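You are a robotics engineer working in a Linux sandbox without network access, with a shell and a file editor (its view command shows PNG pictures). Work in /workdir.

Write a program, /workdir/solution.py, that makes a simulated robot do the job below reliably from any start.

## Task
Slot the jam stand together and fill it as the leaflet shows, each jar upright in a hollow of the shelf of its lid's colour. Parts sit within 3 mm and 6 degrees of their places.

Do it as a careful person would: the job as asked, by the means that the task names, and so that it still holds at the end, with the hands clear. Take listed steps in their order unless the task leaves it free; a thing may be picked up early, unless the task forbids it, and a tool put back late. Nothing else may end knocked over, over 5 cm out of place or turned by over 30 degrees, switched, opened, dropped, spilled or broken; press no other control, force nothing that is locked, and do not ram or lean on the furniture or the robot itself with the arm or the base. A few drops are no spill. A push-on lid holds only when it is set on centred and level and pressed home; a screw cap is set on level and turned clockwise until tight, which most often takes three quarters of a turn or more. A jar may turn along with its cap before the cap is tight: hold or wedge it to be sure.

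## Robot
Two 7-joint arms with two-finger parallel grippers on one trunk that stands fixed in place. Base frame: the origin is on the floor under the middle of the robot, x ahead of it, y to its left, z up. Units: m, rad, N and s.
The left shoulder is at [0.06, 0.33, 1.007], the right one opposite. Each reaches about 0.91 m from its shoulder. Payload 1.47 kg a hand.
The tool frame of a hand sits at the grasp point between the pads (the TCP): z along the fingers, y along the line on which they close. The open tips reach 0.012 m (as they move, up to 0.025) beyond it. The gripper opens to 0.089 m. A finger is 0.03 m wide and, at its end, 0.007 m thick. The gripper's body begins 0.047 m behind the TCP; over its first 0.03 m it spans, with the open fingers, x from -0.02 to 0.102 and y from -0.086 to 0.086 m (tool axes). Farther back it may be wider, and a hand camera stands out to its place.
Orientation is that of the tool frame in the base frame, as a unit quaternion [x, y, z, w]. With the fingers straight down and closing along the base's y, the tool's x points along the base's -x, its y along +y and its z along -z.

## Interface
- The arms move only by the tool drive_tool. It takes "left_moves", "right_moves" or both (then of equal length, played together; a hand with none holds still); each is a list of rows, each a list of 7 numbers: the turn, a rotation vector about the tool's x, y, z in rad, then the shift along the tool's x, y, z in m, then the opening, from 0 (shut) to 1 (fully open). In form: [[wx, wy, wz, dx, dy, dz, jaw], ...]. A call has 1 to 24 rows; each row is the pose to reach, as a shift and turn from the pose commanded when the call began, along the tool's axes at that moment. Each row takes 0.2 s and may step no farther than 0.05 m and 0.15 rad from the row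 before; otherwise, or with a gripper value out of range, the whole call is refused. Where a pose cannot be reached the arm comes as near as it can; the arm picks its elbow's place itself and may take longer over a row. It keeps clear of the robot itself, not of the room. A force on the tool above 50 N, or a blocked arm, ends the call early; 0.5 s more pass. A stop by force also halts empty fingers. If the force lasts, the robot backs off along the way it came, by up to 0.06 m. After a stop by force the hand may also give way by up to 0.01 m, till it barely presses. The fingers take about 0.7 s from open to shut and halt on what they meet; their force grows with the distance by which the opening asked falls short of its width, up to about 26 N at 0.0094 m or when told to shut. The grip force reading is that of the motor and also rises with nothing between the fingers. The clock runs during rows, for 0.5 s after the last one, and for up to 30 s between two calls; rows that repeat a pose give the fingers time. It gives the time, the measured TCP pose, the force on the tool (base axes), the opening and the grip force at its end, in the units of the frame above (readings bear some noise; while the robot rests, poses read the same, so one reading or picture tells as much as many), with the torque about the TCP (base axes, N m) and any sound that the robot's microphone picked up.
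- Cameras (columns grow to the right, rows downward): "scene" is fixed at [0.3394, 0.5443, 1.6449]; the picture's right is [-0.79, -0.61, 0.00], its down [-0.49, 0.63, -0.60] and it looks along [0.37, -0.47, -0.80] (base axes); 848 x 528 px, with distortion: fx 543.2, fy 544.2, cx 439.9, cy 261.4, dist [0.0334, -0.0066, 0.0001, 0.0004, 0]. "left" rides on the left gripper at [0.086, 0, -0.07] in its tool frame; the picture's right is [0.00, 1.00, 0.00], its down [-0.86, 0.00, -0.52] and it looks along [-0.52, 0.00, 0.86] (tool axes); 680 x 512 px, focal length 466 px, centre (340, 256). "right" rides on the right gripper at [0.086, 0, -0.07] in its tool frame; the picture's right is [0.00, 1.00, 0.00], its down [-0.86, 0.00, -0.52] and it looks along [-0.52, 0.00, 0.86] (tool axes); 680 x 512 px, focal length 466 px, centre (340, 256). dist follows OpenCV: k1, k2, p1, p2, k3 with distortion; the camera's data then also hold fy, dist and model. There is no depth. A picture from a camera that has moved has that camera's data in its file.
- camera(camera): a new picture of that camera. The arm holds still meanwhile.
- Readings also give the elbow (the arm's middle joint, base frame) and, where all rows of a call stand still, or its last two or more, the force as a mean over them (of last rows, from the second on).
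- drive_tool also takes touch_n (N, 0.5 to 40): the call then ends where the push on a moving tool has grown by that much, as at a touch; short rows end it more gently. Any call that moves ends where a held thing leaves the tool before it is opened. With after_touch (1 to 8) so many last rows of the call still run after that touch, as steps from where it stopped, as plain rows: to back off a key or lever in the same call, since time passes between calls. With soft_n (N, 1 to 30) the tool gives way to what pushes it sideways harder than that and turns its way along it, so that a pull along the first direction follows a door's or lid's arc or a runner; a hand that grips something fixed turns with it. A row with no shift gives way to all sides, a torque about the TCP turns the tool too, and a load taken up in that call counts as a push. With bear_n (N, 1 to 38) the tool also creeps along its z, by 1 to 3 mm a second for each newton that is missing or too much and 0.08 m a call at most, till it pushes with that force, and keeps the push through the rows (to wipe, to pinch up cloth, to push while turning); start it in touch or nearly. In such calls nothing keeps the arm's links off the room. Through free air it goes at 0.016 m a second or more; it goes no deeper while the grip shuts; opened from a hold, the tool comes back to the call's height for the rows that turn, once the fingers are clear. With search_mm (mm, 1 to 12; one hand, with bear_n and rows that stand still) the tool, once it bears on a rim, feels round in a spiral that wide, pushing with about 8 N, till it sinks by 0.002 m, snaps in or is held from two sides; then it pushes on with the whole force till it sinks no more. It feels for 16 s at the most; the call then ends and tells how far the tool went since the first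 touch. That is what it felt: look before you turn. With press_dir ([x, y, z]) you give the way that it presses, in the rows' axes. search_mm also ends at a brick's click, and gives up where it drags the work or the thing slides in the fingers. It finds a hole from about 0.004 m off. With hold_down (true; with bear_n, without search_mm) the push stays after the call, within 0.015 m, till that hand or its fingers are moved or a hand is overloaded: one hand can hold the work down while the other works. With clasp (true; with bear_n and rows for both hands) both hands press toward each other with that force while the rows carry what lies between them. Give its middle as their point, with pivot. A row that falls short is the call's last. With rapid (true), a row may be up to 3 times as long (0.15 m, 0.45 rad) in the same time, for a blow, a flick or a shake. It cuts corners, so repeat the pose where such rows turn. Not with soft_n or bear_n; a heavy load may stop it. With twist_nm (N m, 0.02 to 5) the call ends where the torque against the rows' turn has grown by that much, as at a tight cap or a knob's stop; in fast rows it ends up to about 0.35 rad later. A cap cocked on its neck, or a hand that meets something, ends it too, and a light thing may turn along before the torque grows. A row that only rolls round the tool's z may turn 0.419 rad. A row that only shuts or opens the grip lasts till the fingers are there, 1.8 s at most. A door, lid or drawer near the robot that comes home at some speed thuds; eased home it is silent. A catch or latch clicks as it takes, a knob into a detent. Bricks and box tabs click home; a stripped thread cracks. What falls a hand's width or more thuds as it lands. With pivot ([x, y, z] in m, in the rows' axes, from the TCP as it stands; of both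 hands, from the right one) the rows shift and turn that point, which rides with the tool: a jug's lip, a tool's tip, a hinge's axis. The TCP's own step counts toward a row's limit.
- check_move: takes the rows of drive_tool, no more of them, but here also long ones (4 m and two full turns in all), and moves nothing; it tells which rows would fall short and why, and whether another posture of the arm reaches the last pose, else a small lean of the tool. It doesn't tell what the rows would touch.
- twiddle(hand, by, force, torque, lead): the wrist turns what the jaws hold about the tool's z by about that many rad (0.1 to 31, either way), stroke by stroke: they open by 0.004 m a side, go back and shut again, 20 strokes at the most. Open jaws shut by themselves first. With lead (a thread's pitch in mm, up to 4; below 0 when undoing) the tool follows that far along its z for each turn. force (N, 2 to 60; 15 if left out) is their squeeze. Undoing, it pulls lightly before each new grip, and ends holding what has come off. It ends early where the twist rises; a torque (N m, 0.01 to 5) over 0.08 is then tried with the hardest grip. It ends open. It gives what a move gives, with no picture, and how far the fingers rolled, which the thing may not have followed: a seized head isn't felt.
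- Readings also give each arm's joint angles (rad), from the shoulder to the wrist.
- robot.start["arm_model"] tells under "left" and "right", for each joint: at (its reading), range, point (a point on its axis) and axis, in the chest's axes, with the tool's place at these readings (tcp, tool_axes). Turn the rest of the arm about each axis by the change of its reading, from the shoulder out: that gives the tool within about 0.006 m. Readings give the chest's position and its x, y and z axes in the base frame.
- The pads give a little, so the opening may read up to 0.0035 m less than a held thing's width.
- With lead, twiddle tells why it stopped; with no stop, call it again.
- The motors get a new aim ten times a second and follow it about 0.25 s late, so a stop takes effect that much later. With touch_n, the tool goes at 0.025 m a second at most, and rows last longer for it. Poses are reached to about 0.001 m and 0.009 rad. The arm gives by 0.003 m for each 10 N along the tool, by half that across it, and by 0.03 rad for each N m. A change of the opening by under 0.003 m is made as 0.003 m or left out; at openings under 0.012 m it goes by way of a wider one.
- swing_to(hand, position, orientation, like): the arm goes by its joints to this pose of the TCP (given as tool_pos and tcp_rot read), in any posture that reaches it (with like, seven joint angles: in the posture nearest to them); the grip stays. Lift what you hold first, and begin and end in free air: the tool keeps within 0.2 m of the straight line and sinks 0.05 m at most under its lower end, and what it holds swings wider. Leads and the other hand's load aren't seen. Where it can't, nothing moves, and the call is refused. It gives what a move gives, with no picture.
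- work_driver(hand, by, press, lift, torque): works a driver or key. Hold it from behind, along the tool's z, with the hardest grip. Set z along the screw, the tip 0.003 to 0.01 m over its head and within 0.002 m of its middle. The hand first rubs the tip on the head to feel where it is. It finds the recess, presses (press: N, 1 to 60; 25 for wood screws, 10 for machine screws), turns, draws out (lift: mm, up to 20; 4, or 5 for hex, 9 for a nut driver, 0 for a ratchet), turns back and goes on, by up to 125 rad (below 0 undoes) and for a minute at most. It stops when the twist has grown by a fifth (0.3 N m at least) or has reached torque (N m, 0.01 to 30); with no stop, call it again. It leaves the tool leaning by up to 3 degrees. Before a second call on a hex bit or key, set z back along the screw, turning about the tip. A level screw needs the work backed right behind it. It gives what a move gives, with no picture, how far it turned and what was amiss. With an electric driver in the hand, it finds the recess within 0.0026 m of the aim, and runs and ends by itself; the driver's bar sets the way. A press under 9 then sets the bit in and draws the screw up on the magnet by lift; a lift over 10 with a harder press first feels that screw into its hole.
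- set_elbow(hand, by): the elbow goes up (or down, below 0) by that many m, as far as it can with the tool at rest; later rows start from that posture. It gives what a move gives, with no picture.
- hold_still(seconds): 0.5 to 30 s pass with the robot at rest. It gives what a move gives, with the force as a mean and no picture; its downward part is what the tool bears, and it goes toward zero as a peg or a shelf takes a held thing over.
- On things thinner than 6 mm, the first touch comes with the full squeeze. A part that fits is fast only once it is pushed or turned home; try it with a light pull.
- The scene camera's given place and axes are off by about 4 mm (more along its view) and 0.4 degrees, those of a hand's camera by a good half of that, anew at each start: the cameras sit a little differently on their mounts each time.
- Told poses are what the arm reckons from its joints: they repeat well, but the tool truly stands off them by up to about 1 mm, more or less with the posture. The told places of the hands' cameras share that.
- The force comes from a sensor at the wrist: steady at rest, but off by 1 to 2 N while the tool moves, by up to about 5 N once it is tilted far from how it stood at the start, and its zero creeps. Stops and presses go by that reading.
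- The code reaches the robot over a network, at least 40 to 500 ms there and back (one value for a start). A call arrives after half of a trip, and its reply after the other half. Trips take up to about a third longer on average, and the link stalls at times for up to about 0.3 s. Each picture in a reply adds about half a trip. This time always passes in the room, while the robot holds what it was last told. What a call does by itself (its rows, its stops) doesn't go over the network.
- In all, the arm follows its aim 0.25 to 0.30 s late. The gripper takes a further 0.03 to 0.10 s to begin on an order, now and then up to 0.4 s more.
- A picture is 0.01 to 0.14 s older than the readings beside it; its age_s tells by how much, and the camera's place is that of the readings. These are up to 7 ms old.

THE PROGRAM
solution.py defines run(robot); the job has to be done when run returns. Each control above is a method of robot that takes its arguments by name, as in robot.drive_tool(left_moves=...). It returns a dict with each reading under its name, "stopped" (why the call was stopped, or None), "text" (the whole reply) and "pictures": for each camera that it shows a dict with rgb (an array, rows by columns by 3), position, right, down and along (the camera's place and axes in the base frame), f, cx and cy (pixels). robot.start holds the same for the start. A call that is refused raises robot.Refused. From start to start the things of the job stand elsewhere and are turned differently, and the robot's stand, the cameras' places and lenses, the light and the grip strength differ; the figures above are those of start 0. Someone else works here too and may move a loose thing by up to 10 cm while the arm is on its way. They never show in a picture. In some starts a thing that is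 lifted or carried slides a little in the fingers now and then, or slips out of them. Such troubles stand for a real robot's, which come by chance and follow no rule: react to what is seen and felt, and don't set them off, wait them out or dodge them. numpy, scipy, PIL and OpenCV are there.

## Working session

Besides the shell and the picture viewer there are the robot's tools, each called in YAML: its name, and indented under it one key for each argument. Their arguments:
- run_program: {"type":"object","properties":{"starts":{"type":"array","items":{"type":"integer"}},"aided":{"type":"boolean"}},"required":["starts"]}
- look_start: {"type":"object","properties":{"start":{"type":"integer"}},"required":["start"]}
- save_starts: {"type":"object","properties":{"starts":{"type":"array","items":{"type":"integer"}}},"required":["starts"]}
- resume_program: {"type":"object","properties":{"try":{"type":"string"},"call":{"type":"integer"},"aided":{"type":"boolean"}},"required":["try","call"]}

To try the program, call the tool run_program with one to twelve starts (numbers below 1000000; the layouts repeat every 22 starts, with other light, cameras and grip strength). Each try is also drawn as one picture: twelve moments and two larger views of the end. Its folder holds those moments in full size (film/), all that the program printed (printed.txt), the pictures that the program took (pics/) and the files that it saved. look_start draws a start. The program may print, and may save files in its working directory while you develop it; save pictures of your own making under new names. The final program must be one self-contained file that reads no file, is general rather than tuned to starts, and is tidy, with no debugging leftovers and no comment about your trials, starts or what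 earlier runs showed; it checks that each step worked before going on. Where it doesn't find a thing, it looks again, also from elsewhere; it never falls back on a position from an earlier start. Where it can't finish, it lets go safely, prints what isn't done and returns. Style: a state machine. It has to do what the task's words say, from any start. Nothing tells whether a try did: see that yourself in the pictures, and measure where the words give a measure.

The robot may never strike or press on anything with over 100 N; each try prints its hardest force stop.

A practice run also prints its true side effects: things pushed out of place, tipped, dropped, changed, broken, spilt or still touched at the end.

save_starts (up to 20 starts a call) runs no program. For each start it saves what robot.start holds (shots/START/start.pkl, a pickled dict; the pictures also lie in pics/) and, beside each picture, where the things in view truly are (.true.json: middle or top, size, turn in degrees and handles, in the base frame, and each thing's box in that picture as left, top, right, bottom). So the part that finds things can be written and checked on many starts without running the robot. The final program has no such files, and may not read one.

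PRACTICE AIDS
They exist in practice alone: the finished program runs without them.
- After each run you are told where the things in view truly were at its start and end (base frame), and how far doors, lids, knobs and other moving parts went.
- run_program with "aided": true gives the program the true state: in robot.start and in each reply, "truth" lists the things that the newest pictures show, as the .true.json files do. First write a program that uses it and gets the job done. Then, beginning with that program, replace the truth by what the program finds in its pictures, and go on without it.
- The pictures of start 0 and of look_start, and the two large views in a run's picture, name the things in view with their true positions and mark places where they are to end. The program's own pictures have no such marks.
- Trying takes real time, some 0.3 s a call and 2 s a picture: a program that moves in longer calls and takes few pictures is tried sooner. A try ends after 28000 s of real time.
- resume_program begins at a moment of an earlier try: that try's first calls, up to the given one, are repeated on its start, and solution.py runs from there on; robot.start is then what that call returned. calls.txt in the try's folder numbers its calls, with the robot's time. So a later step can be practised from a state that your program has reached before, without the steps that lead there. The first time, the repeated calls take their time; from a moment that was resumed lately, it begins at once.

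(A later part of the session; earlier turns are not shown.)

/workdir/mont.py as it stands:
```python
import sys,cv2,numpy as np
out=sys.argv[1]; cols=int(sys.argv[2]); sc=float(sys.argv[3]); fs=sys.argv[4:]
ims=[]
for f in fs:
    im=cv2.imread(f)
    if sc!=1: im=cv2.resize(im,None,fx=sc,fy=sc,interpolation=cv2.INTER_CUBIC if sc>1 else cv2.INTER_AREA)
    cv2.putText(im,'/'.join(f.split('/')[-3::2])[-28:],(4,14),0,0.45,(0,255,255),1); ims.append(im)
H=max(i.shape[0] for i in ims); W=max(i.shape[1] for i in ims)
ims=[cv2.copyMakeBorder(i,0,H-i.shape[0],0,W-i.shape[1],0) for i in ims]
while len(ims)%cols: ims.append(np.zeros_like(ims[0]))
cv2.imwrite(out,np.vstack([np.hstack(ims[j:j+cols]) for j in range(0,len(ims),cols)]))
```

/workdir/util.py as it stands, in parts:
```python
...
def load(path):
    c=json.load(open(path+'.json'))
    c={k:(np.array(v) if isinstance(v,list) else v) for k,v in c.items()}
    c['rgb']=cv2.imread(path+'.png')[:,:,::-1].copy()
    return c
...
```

View /workdir/tmp/a.png

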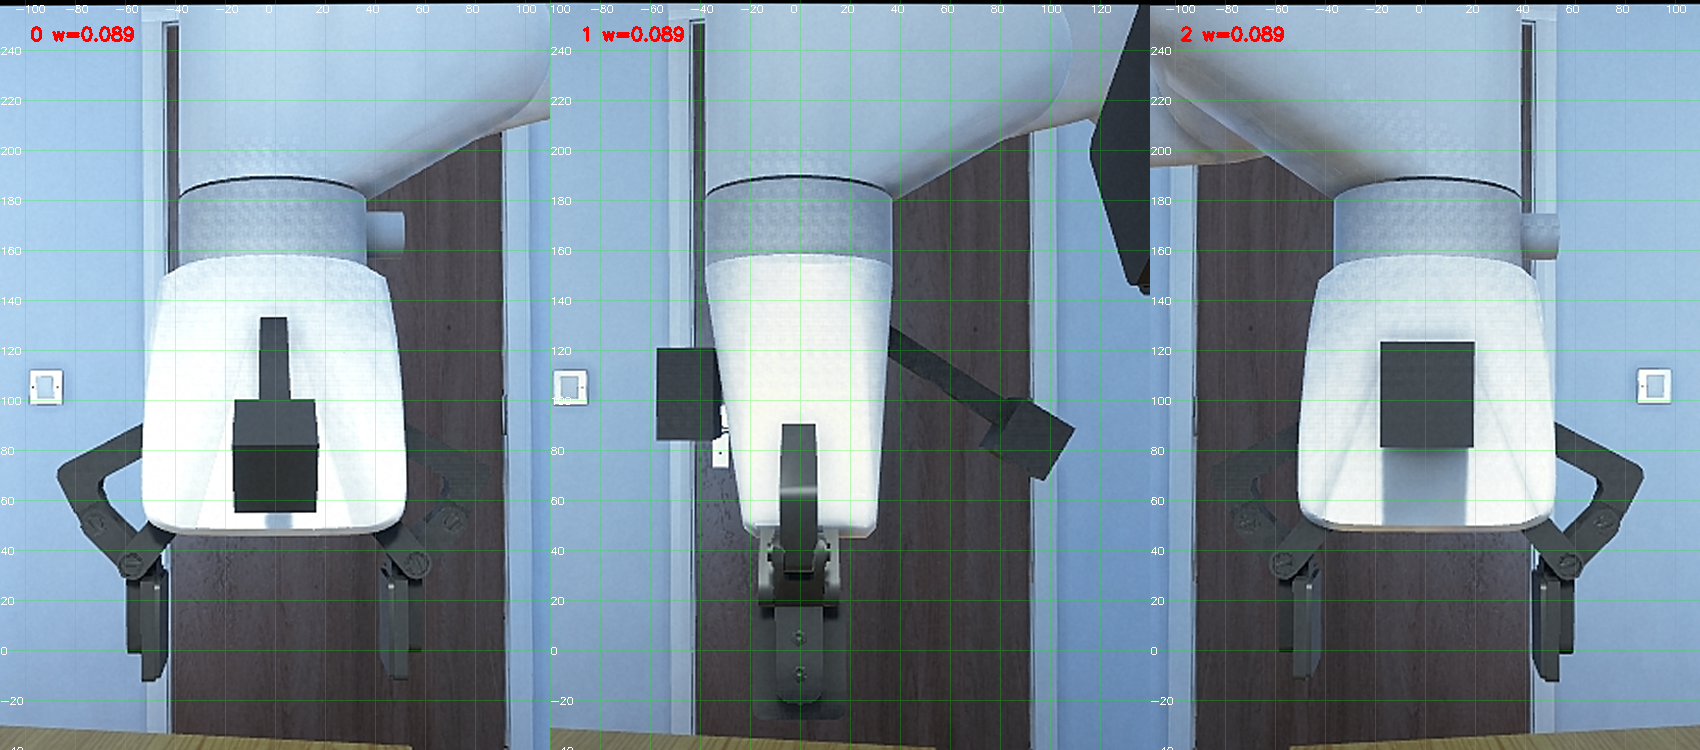

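View /workdir/tmp/b.png

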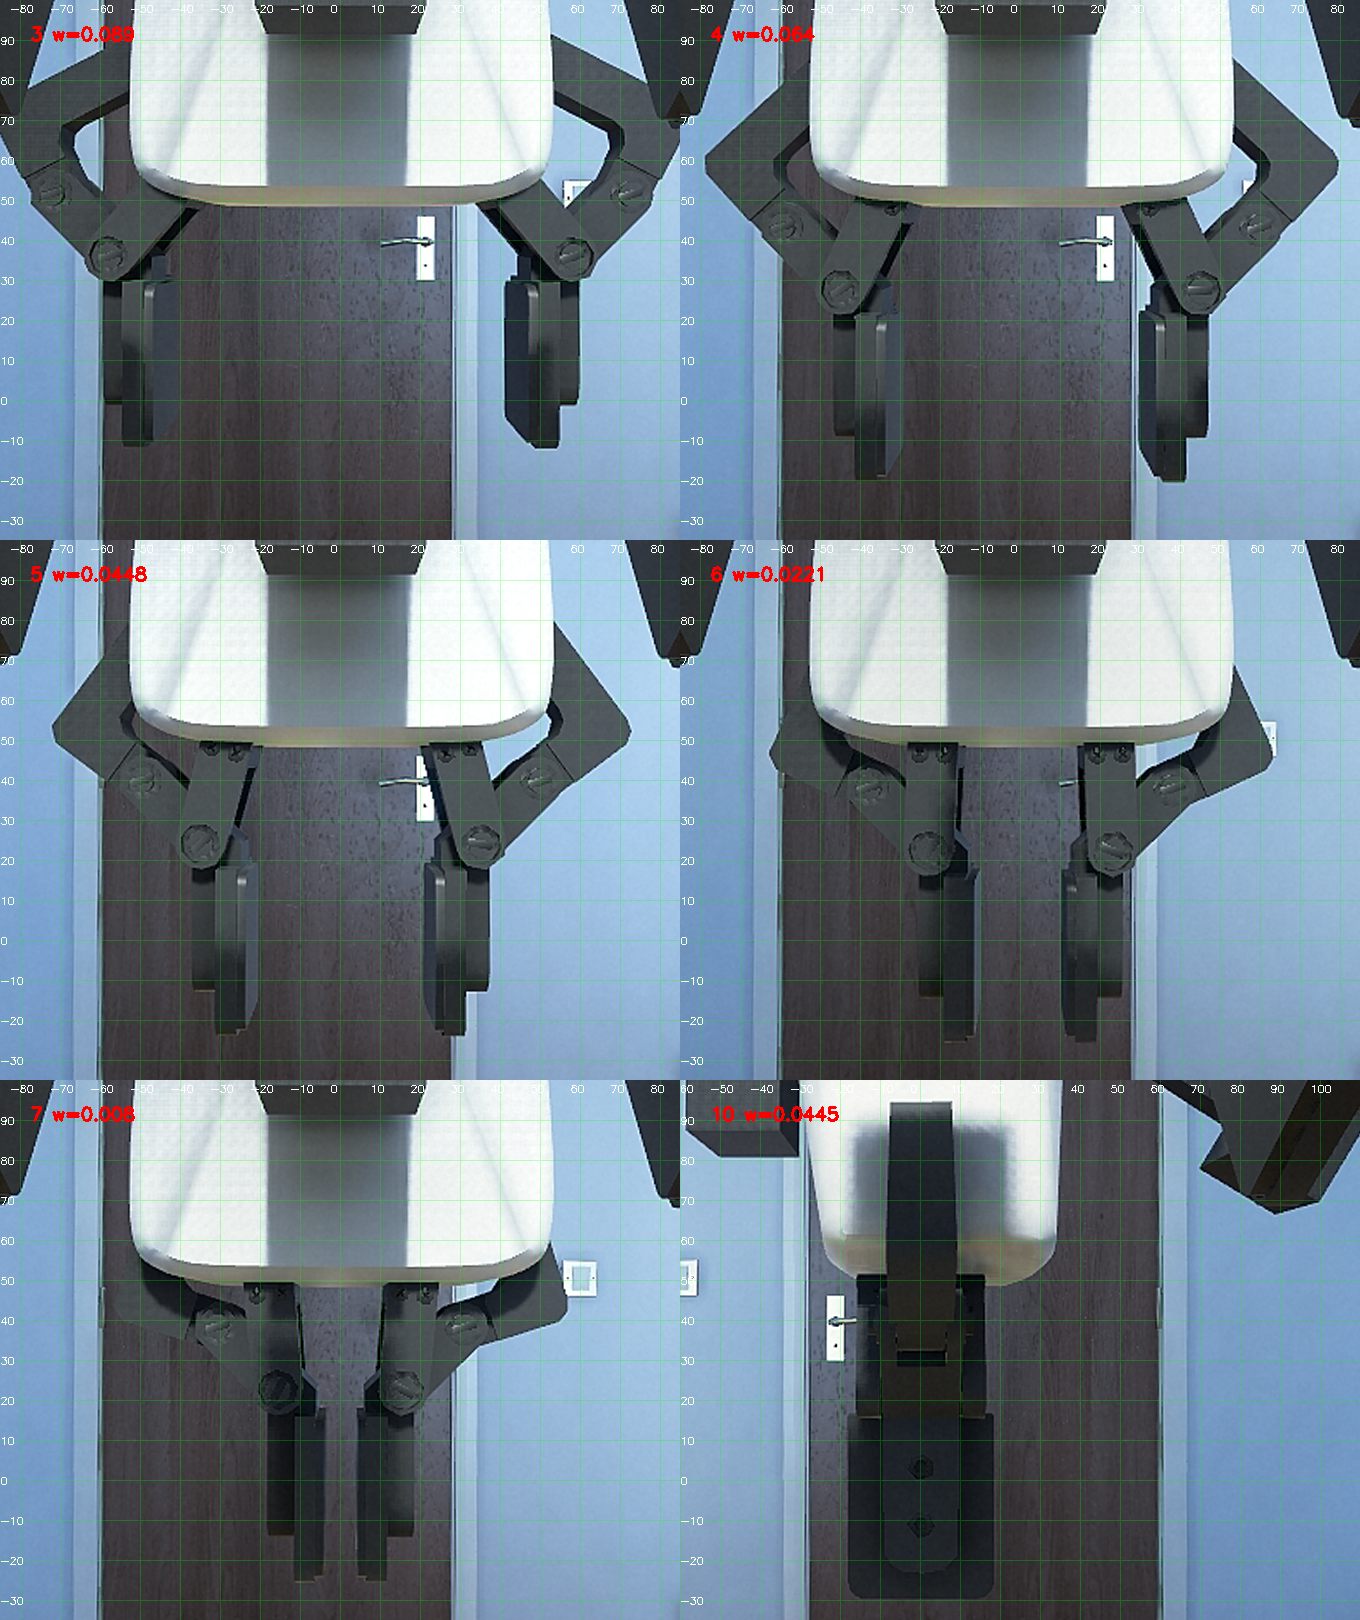

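```bash
cd /workdir
python3 - <<'E'
import pickle,numpy as np,cv2
from scipy.spatial.transform import Rotation as Rot
np.set_printoptions(precision=2,suppress=True,linewidth=150)
ims=[]
for i in range(8):
  s=pickle.load(open(f'shots/{i}/start.pkl','rb'))
  o=[]
  for h in ('left','right'):
    c=s['pictures'][h]; R=Rot.from_quat(s[h+'_tcp_rot']).as_matrix(); p=np.array(s[h+'_tool_pos'])
    o+= [R.T@(c['position']-p)*1e3, R.T@c['along']*1e3, (R.T@c['right'])[[0,2]]*1e3]
    ims.append(np.hstack([c['rgb'][320:400,90:190,::-1],c['rgb'][320:400,490:590,::-1]]))
  print(*o)
cv2.imwrite('tmp/a.png',cv2.resize(np.vstack([np.hstack(ims[j:j+4]) for j in range(0,16,4)]),None,fx=2,fy=2))
E
```

```text
[ 85.7    0.33 -70.6 ] [-516.8     2.13  856.1 ] [ 0.9 -1.9] [ 84.5   -0.11 -70.6 ] [-517.6     2.55  855.6 ] [ 1.5 -2.1]
[ 85.4    0.13 -70.4 ] [-516.8     1.03  856.1 ] [ 1.1 -0.6] [ 84.56   0.11 -70.67] [-516.59    0.05  856.24] [0.6 0.4]
[ 85.76   0.16 -70.37] [-516.79   -0.03  856.14] [-1.2  -0.69] [ 84.56   0.06 -70.37] [-517.39   -1.39  855.74] [-3.1  -0.19]
[ 85.8    0.27 -70.3 ] [-516.5     1.97  856.3 ] [-0.1 -2.3] [ 84.4  -0.3 -70.7] [-517.     2.6  856. ] [ 0.9 -2.5]
[ 85.6  -0.2 -70.5] [-518.2    1.4  855.3] [-0.2 -1.7] [ 84.7  -0.3 -70.6] [-518.8    1.   854.9] [ 0.4 -0.9]
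[ 85.56   0.3  -70.37] [-517.39   -1.5   855.84] [-0.1  1.6] [ 84.5   -0.37 -70.8 ] [-517.2    -0.37  855.9 ] [0.  0.6]
[ 85.6   0.2 -70.3] [-517.3   -0.7  855.8] [0.2 0.9] [ 84.7  -0.3 -70.6] [-517.5    0.3  855.6] [0.5 0. ]
[ 85.94   0.4  -70.43] [-517.21   -0.1   855.77] [0.2 0.3] [ 84.6   -0.13 -70.7 ] [-516.3    -0.53  856.4 ] [-0.4  0.4]
```

View /workdir/tmp/a.png

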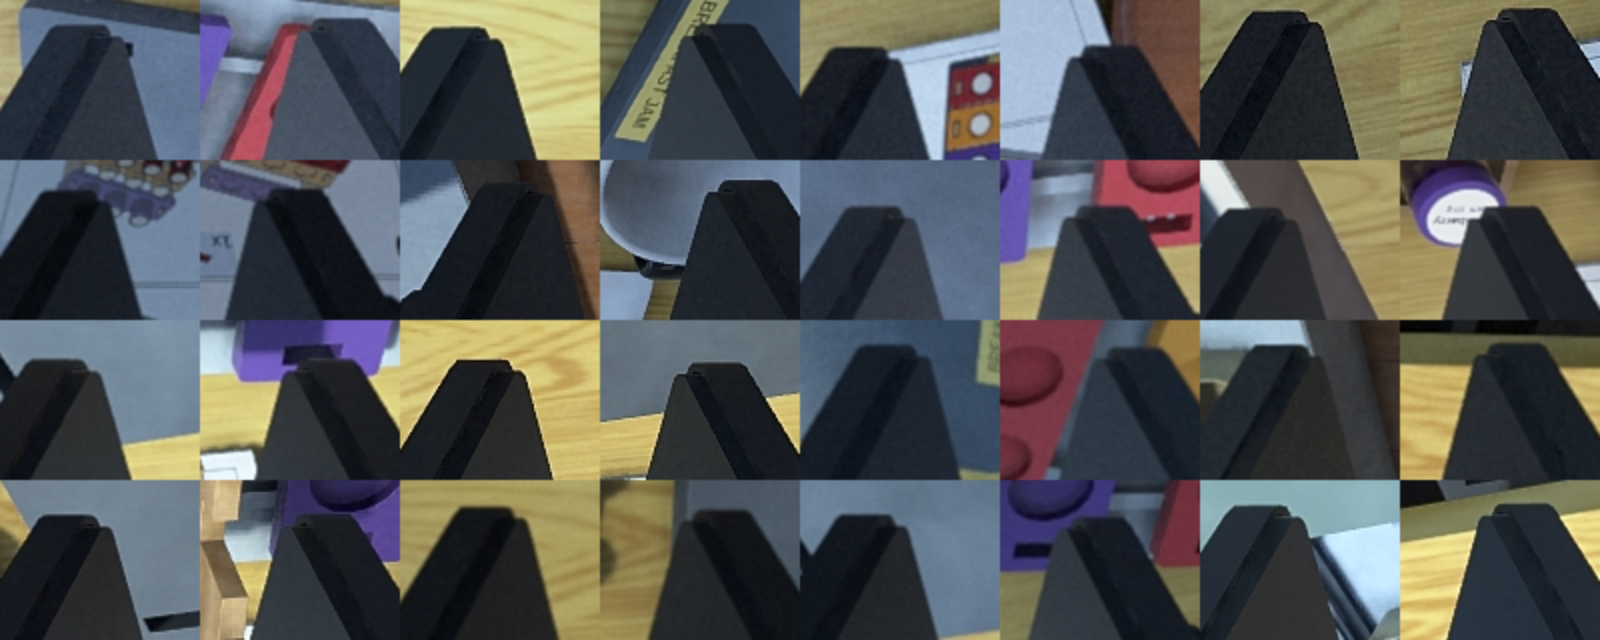

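```bash
mkdir -p /workdir/src; cd /workdir; cat > src/a_core.py <<'E'
import itertools
from dataclasses import dataclass, field

import cv2
import numpy as np
from scipy import ndimage
from scipy.spatial.transform import Rotation

MM = 1e-3
DEG = np.pi / 180
UP = np.array([0.0, 0.0, 1.0])


# ---------------------------------------------------------------- poses (4 x 4)

def pose(position=(0, 0, 0), axes=None):
    T = np.eye(4)
    T[:3, 3] = position
    if axes is not None:
        T[:3, :3] = axes
    return T


def turn(vector):
    return Rotation.from_rotvec(vector).as_matrix()


def level(x, y, z, yaw=0.0):
    return pose((x, y, z), turn((0, 0, yaw)))


def inverse(T):
    return pose(-T[:3, :3].T @ T[:3, 3], T[:3, :3].T)


def apply(T, points):
    return np.asarray(points) @ T[:3, :3].T + T[:3, 3]


def moved(T, shift):
    return pose(T[:3, 3] + shift, T[:3, :3])


def twist_of(T):
    """Rotation vector and shift of a pose, as one row of six."""
    return np.r_[Rotation.from_matrix(T[:3, :3]).as_rotvec(), T[:3, 3]]


def from_twist(twist):
    return pose(twist[3:], turn(twist[:3]))


def yaw_of(T):
    return np.arctan2(T[1, 0], T[0, 0])


def wrap(angle):
    return (angle + np.pi) % (2 * np.pi) - np.pi


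def gap(A, B):
    """Distance and angle between two poses."""
    twist = twist_of(inverse(A) @ B)
    return np.linalg.norm(twist[3:]), np.linalg.norm(twist[:3])


def blend(A, B, share):
    return A @ from_twist(twist_of(inverse(A) @ B) * share)


def hand_down(heading, lean=0.0):
    """Tool axes with the camera on the side of `heading`, fingers swung that way by `lean`."""
    return turn((0, 0, heading)) @ turn((0, -lean, 0)) @ np.diag([1.0, -1.0, -1.0])


def heading_of(T):
    return np.arctan2(T[0, 1], -T[1, 1])


# ---------------------------------------------------------------- boxes

@dataclass
class Boxes:
    """Oriented boxes: centres (n, 3), axes as columns (n, 3, 3), half sizes (n, 3)."""
    centre: np.ndarray
    axes: np.ndarray
    half: np.ndarray

    @staticmethod
    def of(spans):
        """From rows of x0, x1, y0, y1, z0, z1 in millimetres."""
        s = np.array(spans, float).reshape(-1, 3, 2) * MM
        return Boxes(s.mean(2), np.tile(np.eye(3), (len(s), 1, 1)), abs(s[..., 1] - s[..., 0]) / 2)

    @staticmethod
    def join(sets):
        sets = [Boxes.of([]), *sets]
        return Boxes(*(np.concatenate([getattr(b, k) for b in sets]) for k in ("centre", "axes", "half")))

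    def at(self, T):
        return Boxes(apply(T, self.centre), T[:3, :3] @ self.axes, self.half)

    def corners(self):
        signs = np.array(list(itertools.product((-1, 1), repeat=3)))
        return self.centre[:, None] + np.einsum("nij,nkj->nki", self.axes, self.half[:, None] * signs)

    def clearance(self, other, cap=0.03):
        """Least separation from the other boxes (below 0 where they cut), at most `cap`."""
        reach_a = np.einsum("nij,nj->ni", abs(self.axes), self.half)
        reach_b = np.einsum("nij,nj->ni", abs(other.axes), other.half)
        apart = abs(other.centre[None] - self.centre[:, None]) - reach_a[:, None] - reach_b[None]
        i, j = np.nonzero(apart.max(2) < cap)
        if not len(i):
            return cap
        A, B = self.axes[i].transpose(0, 2, 1), other.axes[j].transpose(0, 2, 1)
        crossed = np.cross(A[:, :, None], B[:, None]).reshape(-1, 9, 3)
        length = np.linalg.norm(crossed, axis=2, keepdims=True)
        lines = np.concatenate([A, B, np.where(length > 1e-3, crossed / (length + 1e-12), A[:, :1])], 1)
        apart = (abs(np.einsum("nki,ni->nk", lines, other.centre[j] - self.centre[i]))
                 - np.einsum("nkj,nj->nk", abs(lines @ self.axes[i]), self.half[i])
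                 - np.einsum("nkj,nj->nk", abs(lines @ other.axes[j]), other.half[j]))
        return min(cap, apart.max(1).min())

    def hide(self, eye, points, slack=0.3 * MM):
        """Which points lie behind one of the boxes, seen from `eye`."""
        if not len(self.half) or not len(points):
            return np.zeros(len(points), bool)
        start = np.einsum("ni,nij->nj", eye - self.centre, self.axes)[:, None]
        ray = (points - eye) @ self.axes
        ray = np.where(abs(ray) < 1e-9, 1e-9, ray)
        half = (self.half - slack)[:, None]
        t0, t1 = (-half - start) / ray, (half - start) / ray
        enter, leave = np.minimum(t0, t1).max(2), np.maximum(t0, t1).min(2)
        return ((enter < leave) & (enter < 1) & (leave > 0)).any(0)


def cylinder(radius, z0, z1):
    """Four crossed boxes that enclose an upright cylinder (millimetres)."""
    slab = Boxes.of([(-radius, radius, -0.415 * radius, 0.415 * radius, z0, z1)])
    return Boxes.join(slab.at(level(0, 0, 0, k * np.pi / 4)) for k in range(4))


def rod(a, b, radius):
    z = (b - a) / np.linalg.norm(b - a)
    x = np.cross(z, UP if abs(z[2]) < 0.9 else (1.0, 0.0, 0.0))
    x /= np.linalg.norm(x)
    return Boxes(((a + b) / 2)[None], np.array([x, np.cross(z, x), z]).T[None],
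                 np.array([[radius, radius, np.linalg.norm(b - a) / 2]]))


# ---------------------------------------------------------------- the gripper's shape

FULL_OPENING = 0.089


def tip_reach(opening):
    """How far the finger tips stand beyond the TCP at an opening."""
    return np.sqrt(0.0547 ** 2 - (opening / 2 - 0.0095) ** 2) - 0.030


def pad_boxes(opening):
    w, t = opening / 2 / MM, tip_reach(opening) / MM
    return Boxes.of([(-15, 15, s * w, s * (w + 7), t - 40, t) for s in (-1, 1)])


def hand_boxes(opening):
    """All of the gripper but its pads."""
    w, t = opening / 2 / MM, tip_reach(opening) / MM
    elbow = 55 + 0.72 * w
    spans = [(-23, 34, -52, 52, -85, -47), (-37, 37, -52, 52, -150, -85), (-38, 38, -53, 53, -190, -150),
             (-58, -30, -18, 18, -122, -83), (72, 109, -15, 15, -101, -65), (34, 80, -6, 6, -130, -88)]
    for s in (-1, 1):
        spans += [(-8, 8, s * (w + 7), s * (w + 13), t - 42, t - 11),
                  (-16, 16, s * (w + 1), s * (w + 18), -50, t - 40),
                  (-7, 7, s * (w + 18), s * (w + 30), -50, t - 46),
                  (-7, 7, s * (w + 18), s * elbow, -92, t - 57)]
    return Boxes.of(spans)


# ---------------------------------------------------------------- arm kinematics

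UPPER_ARM = np.array([0.0525, 0.0, 0.293])
FOREARM = np.array([-0.0775, 0.0, 0.3425])
WRIST_TO_TCP = np.array([-0.076, 0.0, 0.2468])
STRAIGHT_ELBOW = np.arctan2(UPPER_ARM[0], UPPER_ARM[2]) - np.arctan2(FOREARM[0], FOREARM[2])


class Kinematics:
    """Closed-form postures of one arm, one for each angle of its last joint."""

    def __init__(self, model, chest):
        self.shoulder = np.array(model["point"][0]) + chest
        self.range = np.array(model["range"])
        sign = np.sign(model["axis"][0][2])
        self.signs = np.array([sign, 1, sign, 1, sign, 1, sign])
        self.roll = np.linspace(-2.95, 2.95, 119)
        self.unroll = turn(np.outer(-self.roll, UP))

    def postures(self, T):
        """Joint angles (n, 7), elbows and wrists (n, 3) of the postures that reach T."""
        R6 = T[:3, :3] @ np.diag([-1.0, -1.0, 1.0]) @ self.unroll
        reach = T[:3, 3] - R6 @ WRIST_TO_TCP - self.shoulder
        a, b = np.linalg.norm(UPPER_ARM), np.linalg.norm(FOREARM)
        cosine = ((reach ** 2).sum(1) - a * a - b * b) / (2 * a * b)
        keep = np.tile(np.flatnonzero(abs(cosine) < 1), 2)
        if not len(keep):
            return np.zeros((0, 7)), np.zeros((0, 3)), np.zeros((0, 3))
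        side = np.repeat([-1, 1], len(keep) // 2)
        R6, reach, q7 = R6[keep], reach[keep], self.roll[keep]
        q4 = STRAIGHT_ELBOW + np.arccos(cosine[keep])
        unbend = turn(np.outer(-q4, (0, 1, 0)))
        g = unbend @ UPPER_ARM + FOREARM
        rx, rz = (reach * R6[..., 0]).sum(1), (reach * R6[..., 2]).sum(1)
        ratio = g[:, 2] / np.hypot(rx, rz)
        q6 = wrap(side * np.arccos(np.clip(ratio, -1, 1)) - np.arctan2(rx, rz))
        z4 = np.cos(q6)[:, None] * R6[..., 2] - np.sin(q6)[:, None] * R6[..., 0]
        x4 = (reach - g[:, 2:] * z4) / g[:, :1]
        y4 = np.cross(z4, x4)
        q5 = np.arctan2(-(x4 * R6[..., 1]).sum(1), (y4 * R6[..., 1]).sum(1))
        R3 = np.stack([x4, y4, z4], 2) @ unbend
        q1, q2 = np.arctan2(R3[:, 1, 2], R3[:, 0, 2]), np.arccos(np.clip(R3[:, 2, 2], -1, 1))
        q3 = np.arctan2(R3[:, 2, 1], -R3[:, 2, 0])
        back = abs(q3) > np.pi / 2
        q1, q2, q3 = wrap(q1 + back * np.pi), np.where(back, -q2, q2), wrap(q3 + back * np.pi)
        q = np.stack([q1, q2, q3, q4, q5, q6, q7], 1) * self.signs
        good = (abs(ratio) < 1) & (q > self.range[:, 0] + 0.1).all(1) & (q < self.range[:, 1] - 0.1).all(1)
        return q[good], (self.shoulder + R3 @ UPPER_ARM)[good], (self.shoulder + reach)[good]

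    def best(self, T):
        """(strain, joints, elbow, wrist) of the easiest elbow-up posture at T, or None."""
        q, elbow, wrist = self.postures(T)
        good = (elbow[:, 2] > self.shoulder[2] + 0.02) & (q[:, 3] > 0.68) & (abs(q[:, 4]) < 2.2)
        if not good.any():
            return None
        q, elbow, wrist = q[good], elbow[good], wrist[good]
        strain = (4 * np.maximum(1.15 - q[:, 3], 0) ** 2 + 4 * np.maximum(q[:, 3] - 2.6, 0) ** 2
                  + 0.05 * q[:, 2] ** 2 + 0.05 * q[:, 4] ** 2 + np.maximum(abs(q[:, 6]) - 2.3, 0) ** 2
                  + np.maximum(0.3 - q[:, 5], 0) ** 2)
        k = np.argmin(strain)
        return strain[k], q[k], elbow[k], wrist[k]

    def bearing(self, point):
        return np.arctan2(*(point - self.shoulder)[1::-1])
E
python3 - <<'E'
import sys,pickle,time; sys.path.insert(0,'src')
from a_core import *
np.set_printoptions(precision=3,suppress=True,linewidth=150)
for i in (0,5):
  s=pickle.load(open(f'shots/{i}/start.pkl','rb'))
  for h in ('left','right'):
    K=Kinematics(s['arm_model'][h],np.array(s['chest position']))
    T=pose(s[h+'_tool_pos'],Rotation.from_quat(s[h+'_tcp_rot']).as_matrix())
    t=time.time();q,e,w=K.postures(T);t=time.time()-t
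    k=np.argmin(abs(q-s[h+'_joint angles']).sum(1)); print(len(q),t,q[k],s[h+'_joint angles'],e[k],s[h+'_elbow'], K.best(T)[:2], heading_of(T))
print(hand_down(np.pi), hand_down(0,0.5), heading_of(pose(axes=hand_down(1.0,0.5))))
for lean in (0,15,30,45,60):
  for z in (0.8,0.9,1.0):
    r=[r for r in np.arange(0.3,0.95,0.005) if K.best(pose((0.06+r,-0.33,z),hand_down(0,lean*DEG)))]
    print(lean,z,r[0],r[-1],end=' | ')
  print()
E
```

```text
53 0.0006039142608642578 [ 0.946 -0.333 -0.279  2.025 -0.091  1.438 -2.45 ] [0.888, -0.33, -0.232, 2.026, -0.075, 1.436, -2.464] [0.044 0.378 1.3  ] [0.0403, 0.374, 1.3012] (np.float64(0.019221478098681893), array([ 1.282, -0.384, -0.544,  2.021, -0.197,  1.456, -2.35 ])) 3.1395926542564596
53 0.00031685829162597656 [ 1.522 -0.667 -1.195  1.978 -0.619  1.469 -2.65 ] [1.503, -0.639, -1.194, 1.981, -0.593, 1.452, -2.67] [ 0.101 -0.498  1.249] [0.098, -0.4921, 1.2541] (np.float64(0.10999831000401394), array([-1.825, -1.109,  1.107,  1.929,  0.961,  1.789,  2.35 ])) 3.1395926522564617
43 0.00040268898010253906 [ 0.17   0.053  0.318  1.775 -0.018  1.314 -2.65 ] [0.215, 0.052, 0.271, 1.777, -0.014, 1.312, -2.653] [0.122 0.303 1.297] [0.1212, 0.3021, 1.297] (np.float64(0.1252175437049915), array([ 2.371, -0.799, -1.376,  1.718, -0.782,  1.605, -2.1  ])) 3.141592653589793
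60 0.000316619873046875 [-0.876 -0.262 -0.134  2.172 -0.037  1.229  2.15 ] [-0.895, -0.26, -0.117, 2.171, -0.031, 1.229, 2.145] [ 0.038 -0.315  1.303] [0.039, -0.3141, 1.304] (np.float64(0.00030780105152282406), array([-1.11 , -0.26 ,  0.076,  2.172,  0.021,  1.228,  2.1  ])) 3.1395926542564596
[[-1.  0.  0.]
 [ 0.  1.  0.]
 [ 0.  0. -1.]] [[ 0.878  0.     0.479]
 [ 0.    -1.     0.   ]
 [ 0.479  0.    -0.878]] 1.0
0 0.8 0.3 0.7150000000000003 | 0 0.9 0.3 0.7000000000000004 | 0 1.0 0.3 0.6700000000000004 | 
15 0.8 0.3 0.7750000000000004 | 15 0.9 0.3 0.7650000000000003 | 15 1.0 0.3 0.7400000000000004 | 
30 0.8 0.3 0.8300000000000005 | 30 0.9 0.3 0.8250000000000004 | 30 1.0 0.3 0.8050000000000004 | 
45 0.8 0.33 0.8550000000000004 | 45 0.9 0.3 0.8700000000000006 | 45 1.0 0.3 0.8600000000000005 | 
60 0.8 0.38500000000000006 0.8550000000000004 | 60 0.9 0.37000000000000005 0.8900000000000006 | 60 1.0 0.3 0.8900000000000006 | 
```

```bash
cd /workdir
cat > src/t1.py <<'E'

import pickle
def run(robot):
    st=robot.start; S={'r':st}
    kin={h:Kinematics(st['arm_model'][h],np.array(st['chest position'])) for h in ('left','right')}
    T={}
    for t in st['truth']: T.setdefault(t['name'],[]).append(t)
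    shots=[]
    def cur(h): return pose(S['r'][h+'_tool_pos'],Rotation.from_quat(S['r'][h+'_tcp_rot']).as_matrix())
    jaw={'left':1,'right':1}
    def drive(h,target,w=None,step=0.04,hold=0,tag='',**k):
        if w is not None: jaw[h]=w/FULL_OPENING
        A=cur(h); d,a=gap(A,target); n=max(1,int(np.ceil(max(d/step,a/0.14))))
        rows=[[*twist_of(inverse(A)@blend(A,target,(i+1)/n)),jaw[h]] for i in range(n)]
        rows+=[rows[-1]]*hold
        r=S['r']=robot.drive_tool(**{h+'_moves':[list(map(float,x)) for x in rows]},**k)
        e=twist_of(inverse(target)@cur(h))
        print(tag,'t',r['clock'],'stop',(r['stopped'] or '')[:70],'err mm',np.round((cur(h)[:3,3]-target[:3,3])*1e3,1),'mrad',np.round(e[:3]*1e3),'F',r[h+'_force'],'w',r[h+'_gripper_width'],r[h+'_finger_force'],[l for l in r['text'].split('\n') if 'sound' in l or 'hear' in l])
    def swing(h,target):
        b=kin[h].best(target)
        S['r']=robot.swing_to(hand=h,position=target[:3,3].tolist(),orientation=Rotation.from_matrix(target[:3,:3]).as_quat().tolist(),like=b[1].tolist())
        print('swing',np.round(b[1],2),S['r'][h+'_joint angles'])
    def pic(c,tag):
        r=robot.camera(camera=c); shots.append((tag,{k:v for k,v in S['r'].items() if k!='pictures'},dict(r['pictures'][c]),r['truth'])); return r['truth']
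    def show(names):
        for t in pic('scene','scene'):
            if any(n in t['name'] for n in names): print('   truth',t['name'],t['centre'],t['yaw'],t['tilt'],t['foot_top_z'])
    def P(t,dz): return level(*t['centre'][:2],t['centre'][2]+dz,t['yaw']*DEG)
    foot=P(T['slate foot'][0],0.01)
    def transfer(h,part,goal,G,w,wopen,tag,lift=0.13,touch_pick=False):
        A=part@G; B=goal@G
        drive(h,moved(cur(h),[0,0,max(0,0.99-cur(h)[2,3])]),tag='up')
        drive(h,moved(A,[0,0,lift]),wopen,tag='over')
        drive(h,moved(A,[0,0,0.05]),tag='hover'); pic(h,tag+' hover')
        drive(h,moved(A,[0,0,0.01]),tag='near')
        if touch_pick:
            drive(h,moved(A,[0,0,-0.006]),step=0.002,touch_n=3,tag='touch')
            A=moved(cur(h),[0,0,0.0008]); drive(h,A,tag='back')
        else: drive(h,A,tag='at')
        drive(h,cur(h),0.0,hold=2,tag='grip'); G=inverse(part)@cur(h) if touch_pick else G; B=goal@G
        drive(h,moved(cur(h),[0,0,0.03]),step=0.01,tag='lift')
        drive(h,moved(cur(h),[0,0,lift-0.03]),tag='lift'); pic(h,tag+' held')
        Bh=B.copy(); Bh[2,3]=max(cur(h)[2,3],B[2,3]+0.05)
        drive(h,Bh,tag='carry'); drive(h,moved(B,[0,0,0.02]),tag='above'); drive(h,moved(B,[0,0,0.02]),tag='above'); pic(h,tag+' above')
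        drive(h,moved(B,[0,0,-0.003]),step=0.003,touch_n=5,tag='insert'); pic(h,tag+' in')
        drive(h,cur(h),wopen,hold=1,tag='open')
        drive(h,moved(cur(h),[0,0,0.08]),step=0.02,tag='away'); pic(h,tag+' after')
    sides=sorted(T['stepped side'],key=lambda t:t['centre'][1])
    swing('right',pose((0.3,-0.55,1.1),hand_down(-0.7)))
    swing('left',pose((0.5,0.2,1.05),hand_down(0,0.3)))
    for t,x in zip(sides,(0.096,-0.096)):
        R=hand_down(np.pi/2,20*DEG)
        G=pose(np.array([0,0.005,0.05])-R[:,2]*0.008,R)
        transfer('left',P(t,0.77-0.8145),foot@pose((x,0,0)),G,0.009,0.026,'side')
        show(['side','foot'])
    for name,y,z,lean in (('purple',0.061,0.091,20),('orange',0,0.063,0),('red',-0.061,0.035,25)):
        t=T[name+' jar shelf'][0]; R=hand_down(0,lean*DEG)
        if name=='purple':
            G=pose(np.array([0,0,-0.008])-R[:,2]*tip_reach(0.058)+UP*0.004,R); wo=0.07
        else:
            tip=np.array([0,-0.021,-0.004])+R[:,0]*0.013*(lean>0)
            G=pose(tip-R[:,2]*tip_reach(0.03),R); wo=0.034
        transfer('left',P(t,0.005),foot@pose((0,y,z+0.01)),G,0,wo,name,lift=0.15,touch_pick=name!='purple')
        show([name+' jar shelf','side','foot'])
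    swing('left',pose((0.3,0.55,1.1),hand_down(0.7)))
    swing('right',pose((0.5,-0.3,1.05),hand_down(0,0.3)))
    for name,y,z in (('purple',0.061,0.091),('orange',0,0.063)):
        for t,x in list(zip(T[name+' jam jar'],(-0.058,0,0.058)))[:2]:
            R=hand_down(0,20*DEG)
            G=pose(np.array([0,0,-0.02])-R[:,2]*tip_reach(0.038),R)
            goal=foot@pose((x,y,z+0.01-0.004+0.042),turn((0,0,np.pi/2)))
            transfer('right',level(*t['centre'][:2],0.797,0.08),goal,G,0,0.05,name+' jar',lift=0.16)
    show(['jar'])
    pickle.dump(shots,open('shots.pkl','wb'))
E
cat src/a_core.py src/t1.py > solution.py
```

```text
(no output)
```

run_program:
  starts: [4]
  aided: true

```text
start 4: the program ran to its end; ended at 198 s after 183 calls; force stops 0; side effects: jam apricot0 broken; spilled 24 ml or g; something was spilt; picture: runs/006_start4/film.png
truly, at the start (base frame, m): slate foot middle [0.564, -0.044, 0.76], turned -78.0 degrees; stepped side middle [0.533, 0.168, 0.815], turned -87.0 degrees; stepped side middle [0.536, 0.123, 0.815], turned -87.0 degrees; red jar shelf middle [0.523, 0.335, 0.768], turned 3.0 degrees; red jam jar middle [0.503, -0.236, 0.776], turned -85.0 degrees; red jam jar middle [0.566, -0.347, 0.776], turned -125.0 degrees; red jam jar middle [0.615, -0.284, 0.776], turned -165.0 degrees; orange jar shelf middle [0.518, 0.423, 0.768], turned 3.0 degrees; orange jam jar middle [0.508, -0.294, 0.776], turned -45.0 degrees; orange jam jar middle [0.556, -0.231, 0.776], turned -85.0 degrees; orange jam jar middle [0.62, -0.342, 0.776], turned -125.0 degrees; purple jar shelf middle [0.529, 0.248, 0.768], turned 3.0 degrees; purple jam jar middle [0.513, -0.351, 0.776], turned -5.0 degrees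; purple jam jar middle [0.561, -0.289, 0.776], turned -45.0 degrees; purple jam jar middle [0.61, -0.227, 0.776], turned -85.0 degrees; ribbed parts board middle [0.526, 0.286, 0.759], turned -87.0 degrees
truly, at the end (base frame, m): slate foot middle [0.564, -0.044, 0.76], turned -78.0 degrees; stepped side middle [0.544, 0.05, 0.817], turned -78.0 degrees; stepped side middle [0.587, -0.134, 0.821], turned -78.0 degrees; red jar shelf middle [0.455, -0.058, 0.792], turned -100.0 degrees; red jam jar middle [0.503, -0.236, 0.776], turned -85.0 degrees; red jam jar middle [0.567, -0.348, 0.776], turned -126.0 degrees; red jam jar middle [0.615, -0.284, 0.776], turned -165.0 degrees; orange jar shelf middle [0.541, -0.047, 0.845], turned -87.0 degrees; orange jam jar middle [0.534, -0.048, 0.864], turned -70.0 degrees; orange jam jar middle [0.62, -0.342, 0.776], turned -125.0 degrees; purple jar shelf middle [0.625, -0.031, 0.879], turned -78.0 degrees; purple jam jar middle [0.611, 0.026, 0.897], turned 3.0 degrees; purple jam jar middle [0.624, -0.031, 0.899], turned -35.0 degrees; purple jam jar middle [0.61, -0.227, 0.776], turned -85.0 degrees; leaflet middle [0.823, 0.053, 0.883], turned -82.0 degrees; rimmed jar board middle [0.561, -0.289, 0.756], turned -85.0 degrees
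20.9] mrad [ 2. -3. -2.] F [0.2, -0.1, 0.7] w 0.0371 28.2 []
open t 175.5 stop  err mm [0.  0.1 0. ] mrad [ 0. -0. -2.] F [0.0, 0.2, 0.3] w 0.0499 0.1 []
away t 176.9 stop  err mm [-1.2 -0.2 -0.3] mrad [0. 0. 0.] F [0.2, 0.2, 0.1] w 0.0499 0.0 ['heard: crash']
up t 178.5 stop  err mm [0.7 0.1 0.4] mrad [0. 0. 0.] F [0.0, 0.2, 0.1] w 0.0499 0.0 []
over t 180.5 stop  err mm [-0.5 -0.4 -0.7] mrad [6. 3. 2.] F [0.1, 0.6, -0.1] w 0.0499 0.0 []
hover t 181.7 stop  err mm [ 0.1 -0.3  0.9] mrad [-4.  1. -2.] F [0.2, 0.2, 0.5] w 0.0499 0.0 []
near t 183.6 stop  err mm [0.6 0.4 0.2] mrad [-4.  1. -2.] F [0.1, 0.3, 0.3] w 0.0499 0.2 []
at t 184.4 stop  err mm [ 0.1 -0.3 -0. ] mrad [ 2. -3.  1.] F [0.2, 0.2, 0.2] w 0.0499 0.0 []
grip t 186.0 stop  err mm [-0.4 -0.3  0. ] mrad [0. 0. 0.] F [-0.2, 0.3, 0.9] w 0.0371 28.0 []
lift t 188.2 stop  err mm [-0.4 -0.1 -0.1] mrad [0. 0. 0.] F [0.2, 0.2, -0.4] w 0.0371 27.9 []
lift t 189.5 stop  err mm [-1.   0.2  0. ] mrad [0. 0. 0.] F [0.2, 0.2, -0.4] w 0.0371 28.2 []
carry t 191.4 stop  err mm [ 0.8  0.5 -0.5] mrad [-1.  0.  6.] F [-0.1, 0.1, -0.4] w 0.0371 27.8 []
above t 192.4 stop  err mm [ 0.8 -0.1 -0.5] mrad [ 4.  1. -2.] F [0.3, -0.1, -0.4] w 0.0371 27.6 []
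above t 193.2 stop  err mm [-0.1 -0.9  0.6] mrad [ 4.  1. -2.] F [-0.1, 0.0, -0.1] w 0.0371 28.0 []
insert t 194.6 stop stopped in row 4 (right hand): the force on the tool changed by as muc err mm [-0.2 -0.6 18.6] mrad [-2.  4. -3.] F [0.3, 0.4, 0.9] w 0.0371 27.0 []
open t 195.9 stop  err mm [0.1 0.  0. ] mrad [0. 0. 0.] F [0.2, 0.1, 0.2] w 0.0499 0.0 []
away t 197.3 stop  err mm [ 0.1  0.8 -0.3] mrad [0. 0. 0.] F [-0.1, 0.0, 0.0] w 0.0499 0.0 []
   truth red jar shelf [0.455, -0.058, 0.792] -100.0 19 [0.75, 0.834]
   truth red jam jar [0.503, -0.236, 0.776] -85.0 0 [0.755, 0.797]
   truth red jam jar [0.567, -0.348, 0.776] -126.0 0 [0.755, 0.797]
   truth red jam jar [0.615, -0.284, 0.776] -165.0 0 [0.755, 0.797]
   truth orange jar shelf [0.541, -0.047, 0.845] -87.0 18 [0.827, 0.863]
   truth orange jam jar [0.534, -0.048, 0.864] -70.0 19 [0.837, 0.891]
   truth orange jam jar [0.62, -0.342, 0.776] -125.0 0 [0.755, 0.797]
   truth purple jar shelf [0.625, -0.031, 0.879] -78.0 2 [0.87, 0.888]
   truth purple jam jar [0.611, 0.026, 0.897] 3.0 2 [0.876, 0.919]
   truth purple jam jar [0.624, -0.031, 0.899] -35.0 2 [0.877, 0.921]
   truth purple jam jar [0.61, -0.227, 0.776] -85.0 0 [0.755, 0.797]
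   truth rimmed jar board [0.561, -0.289, 0.756] -85.0 0 [0.75, 0.762]
```

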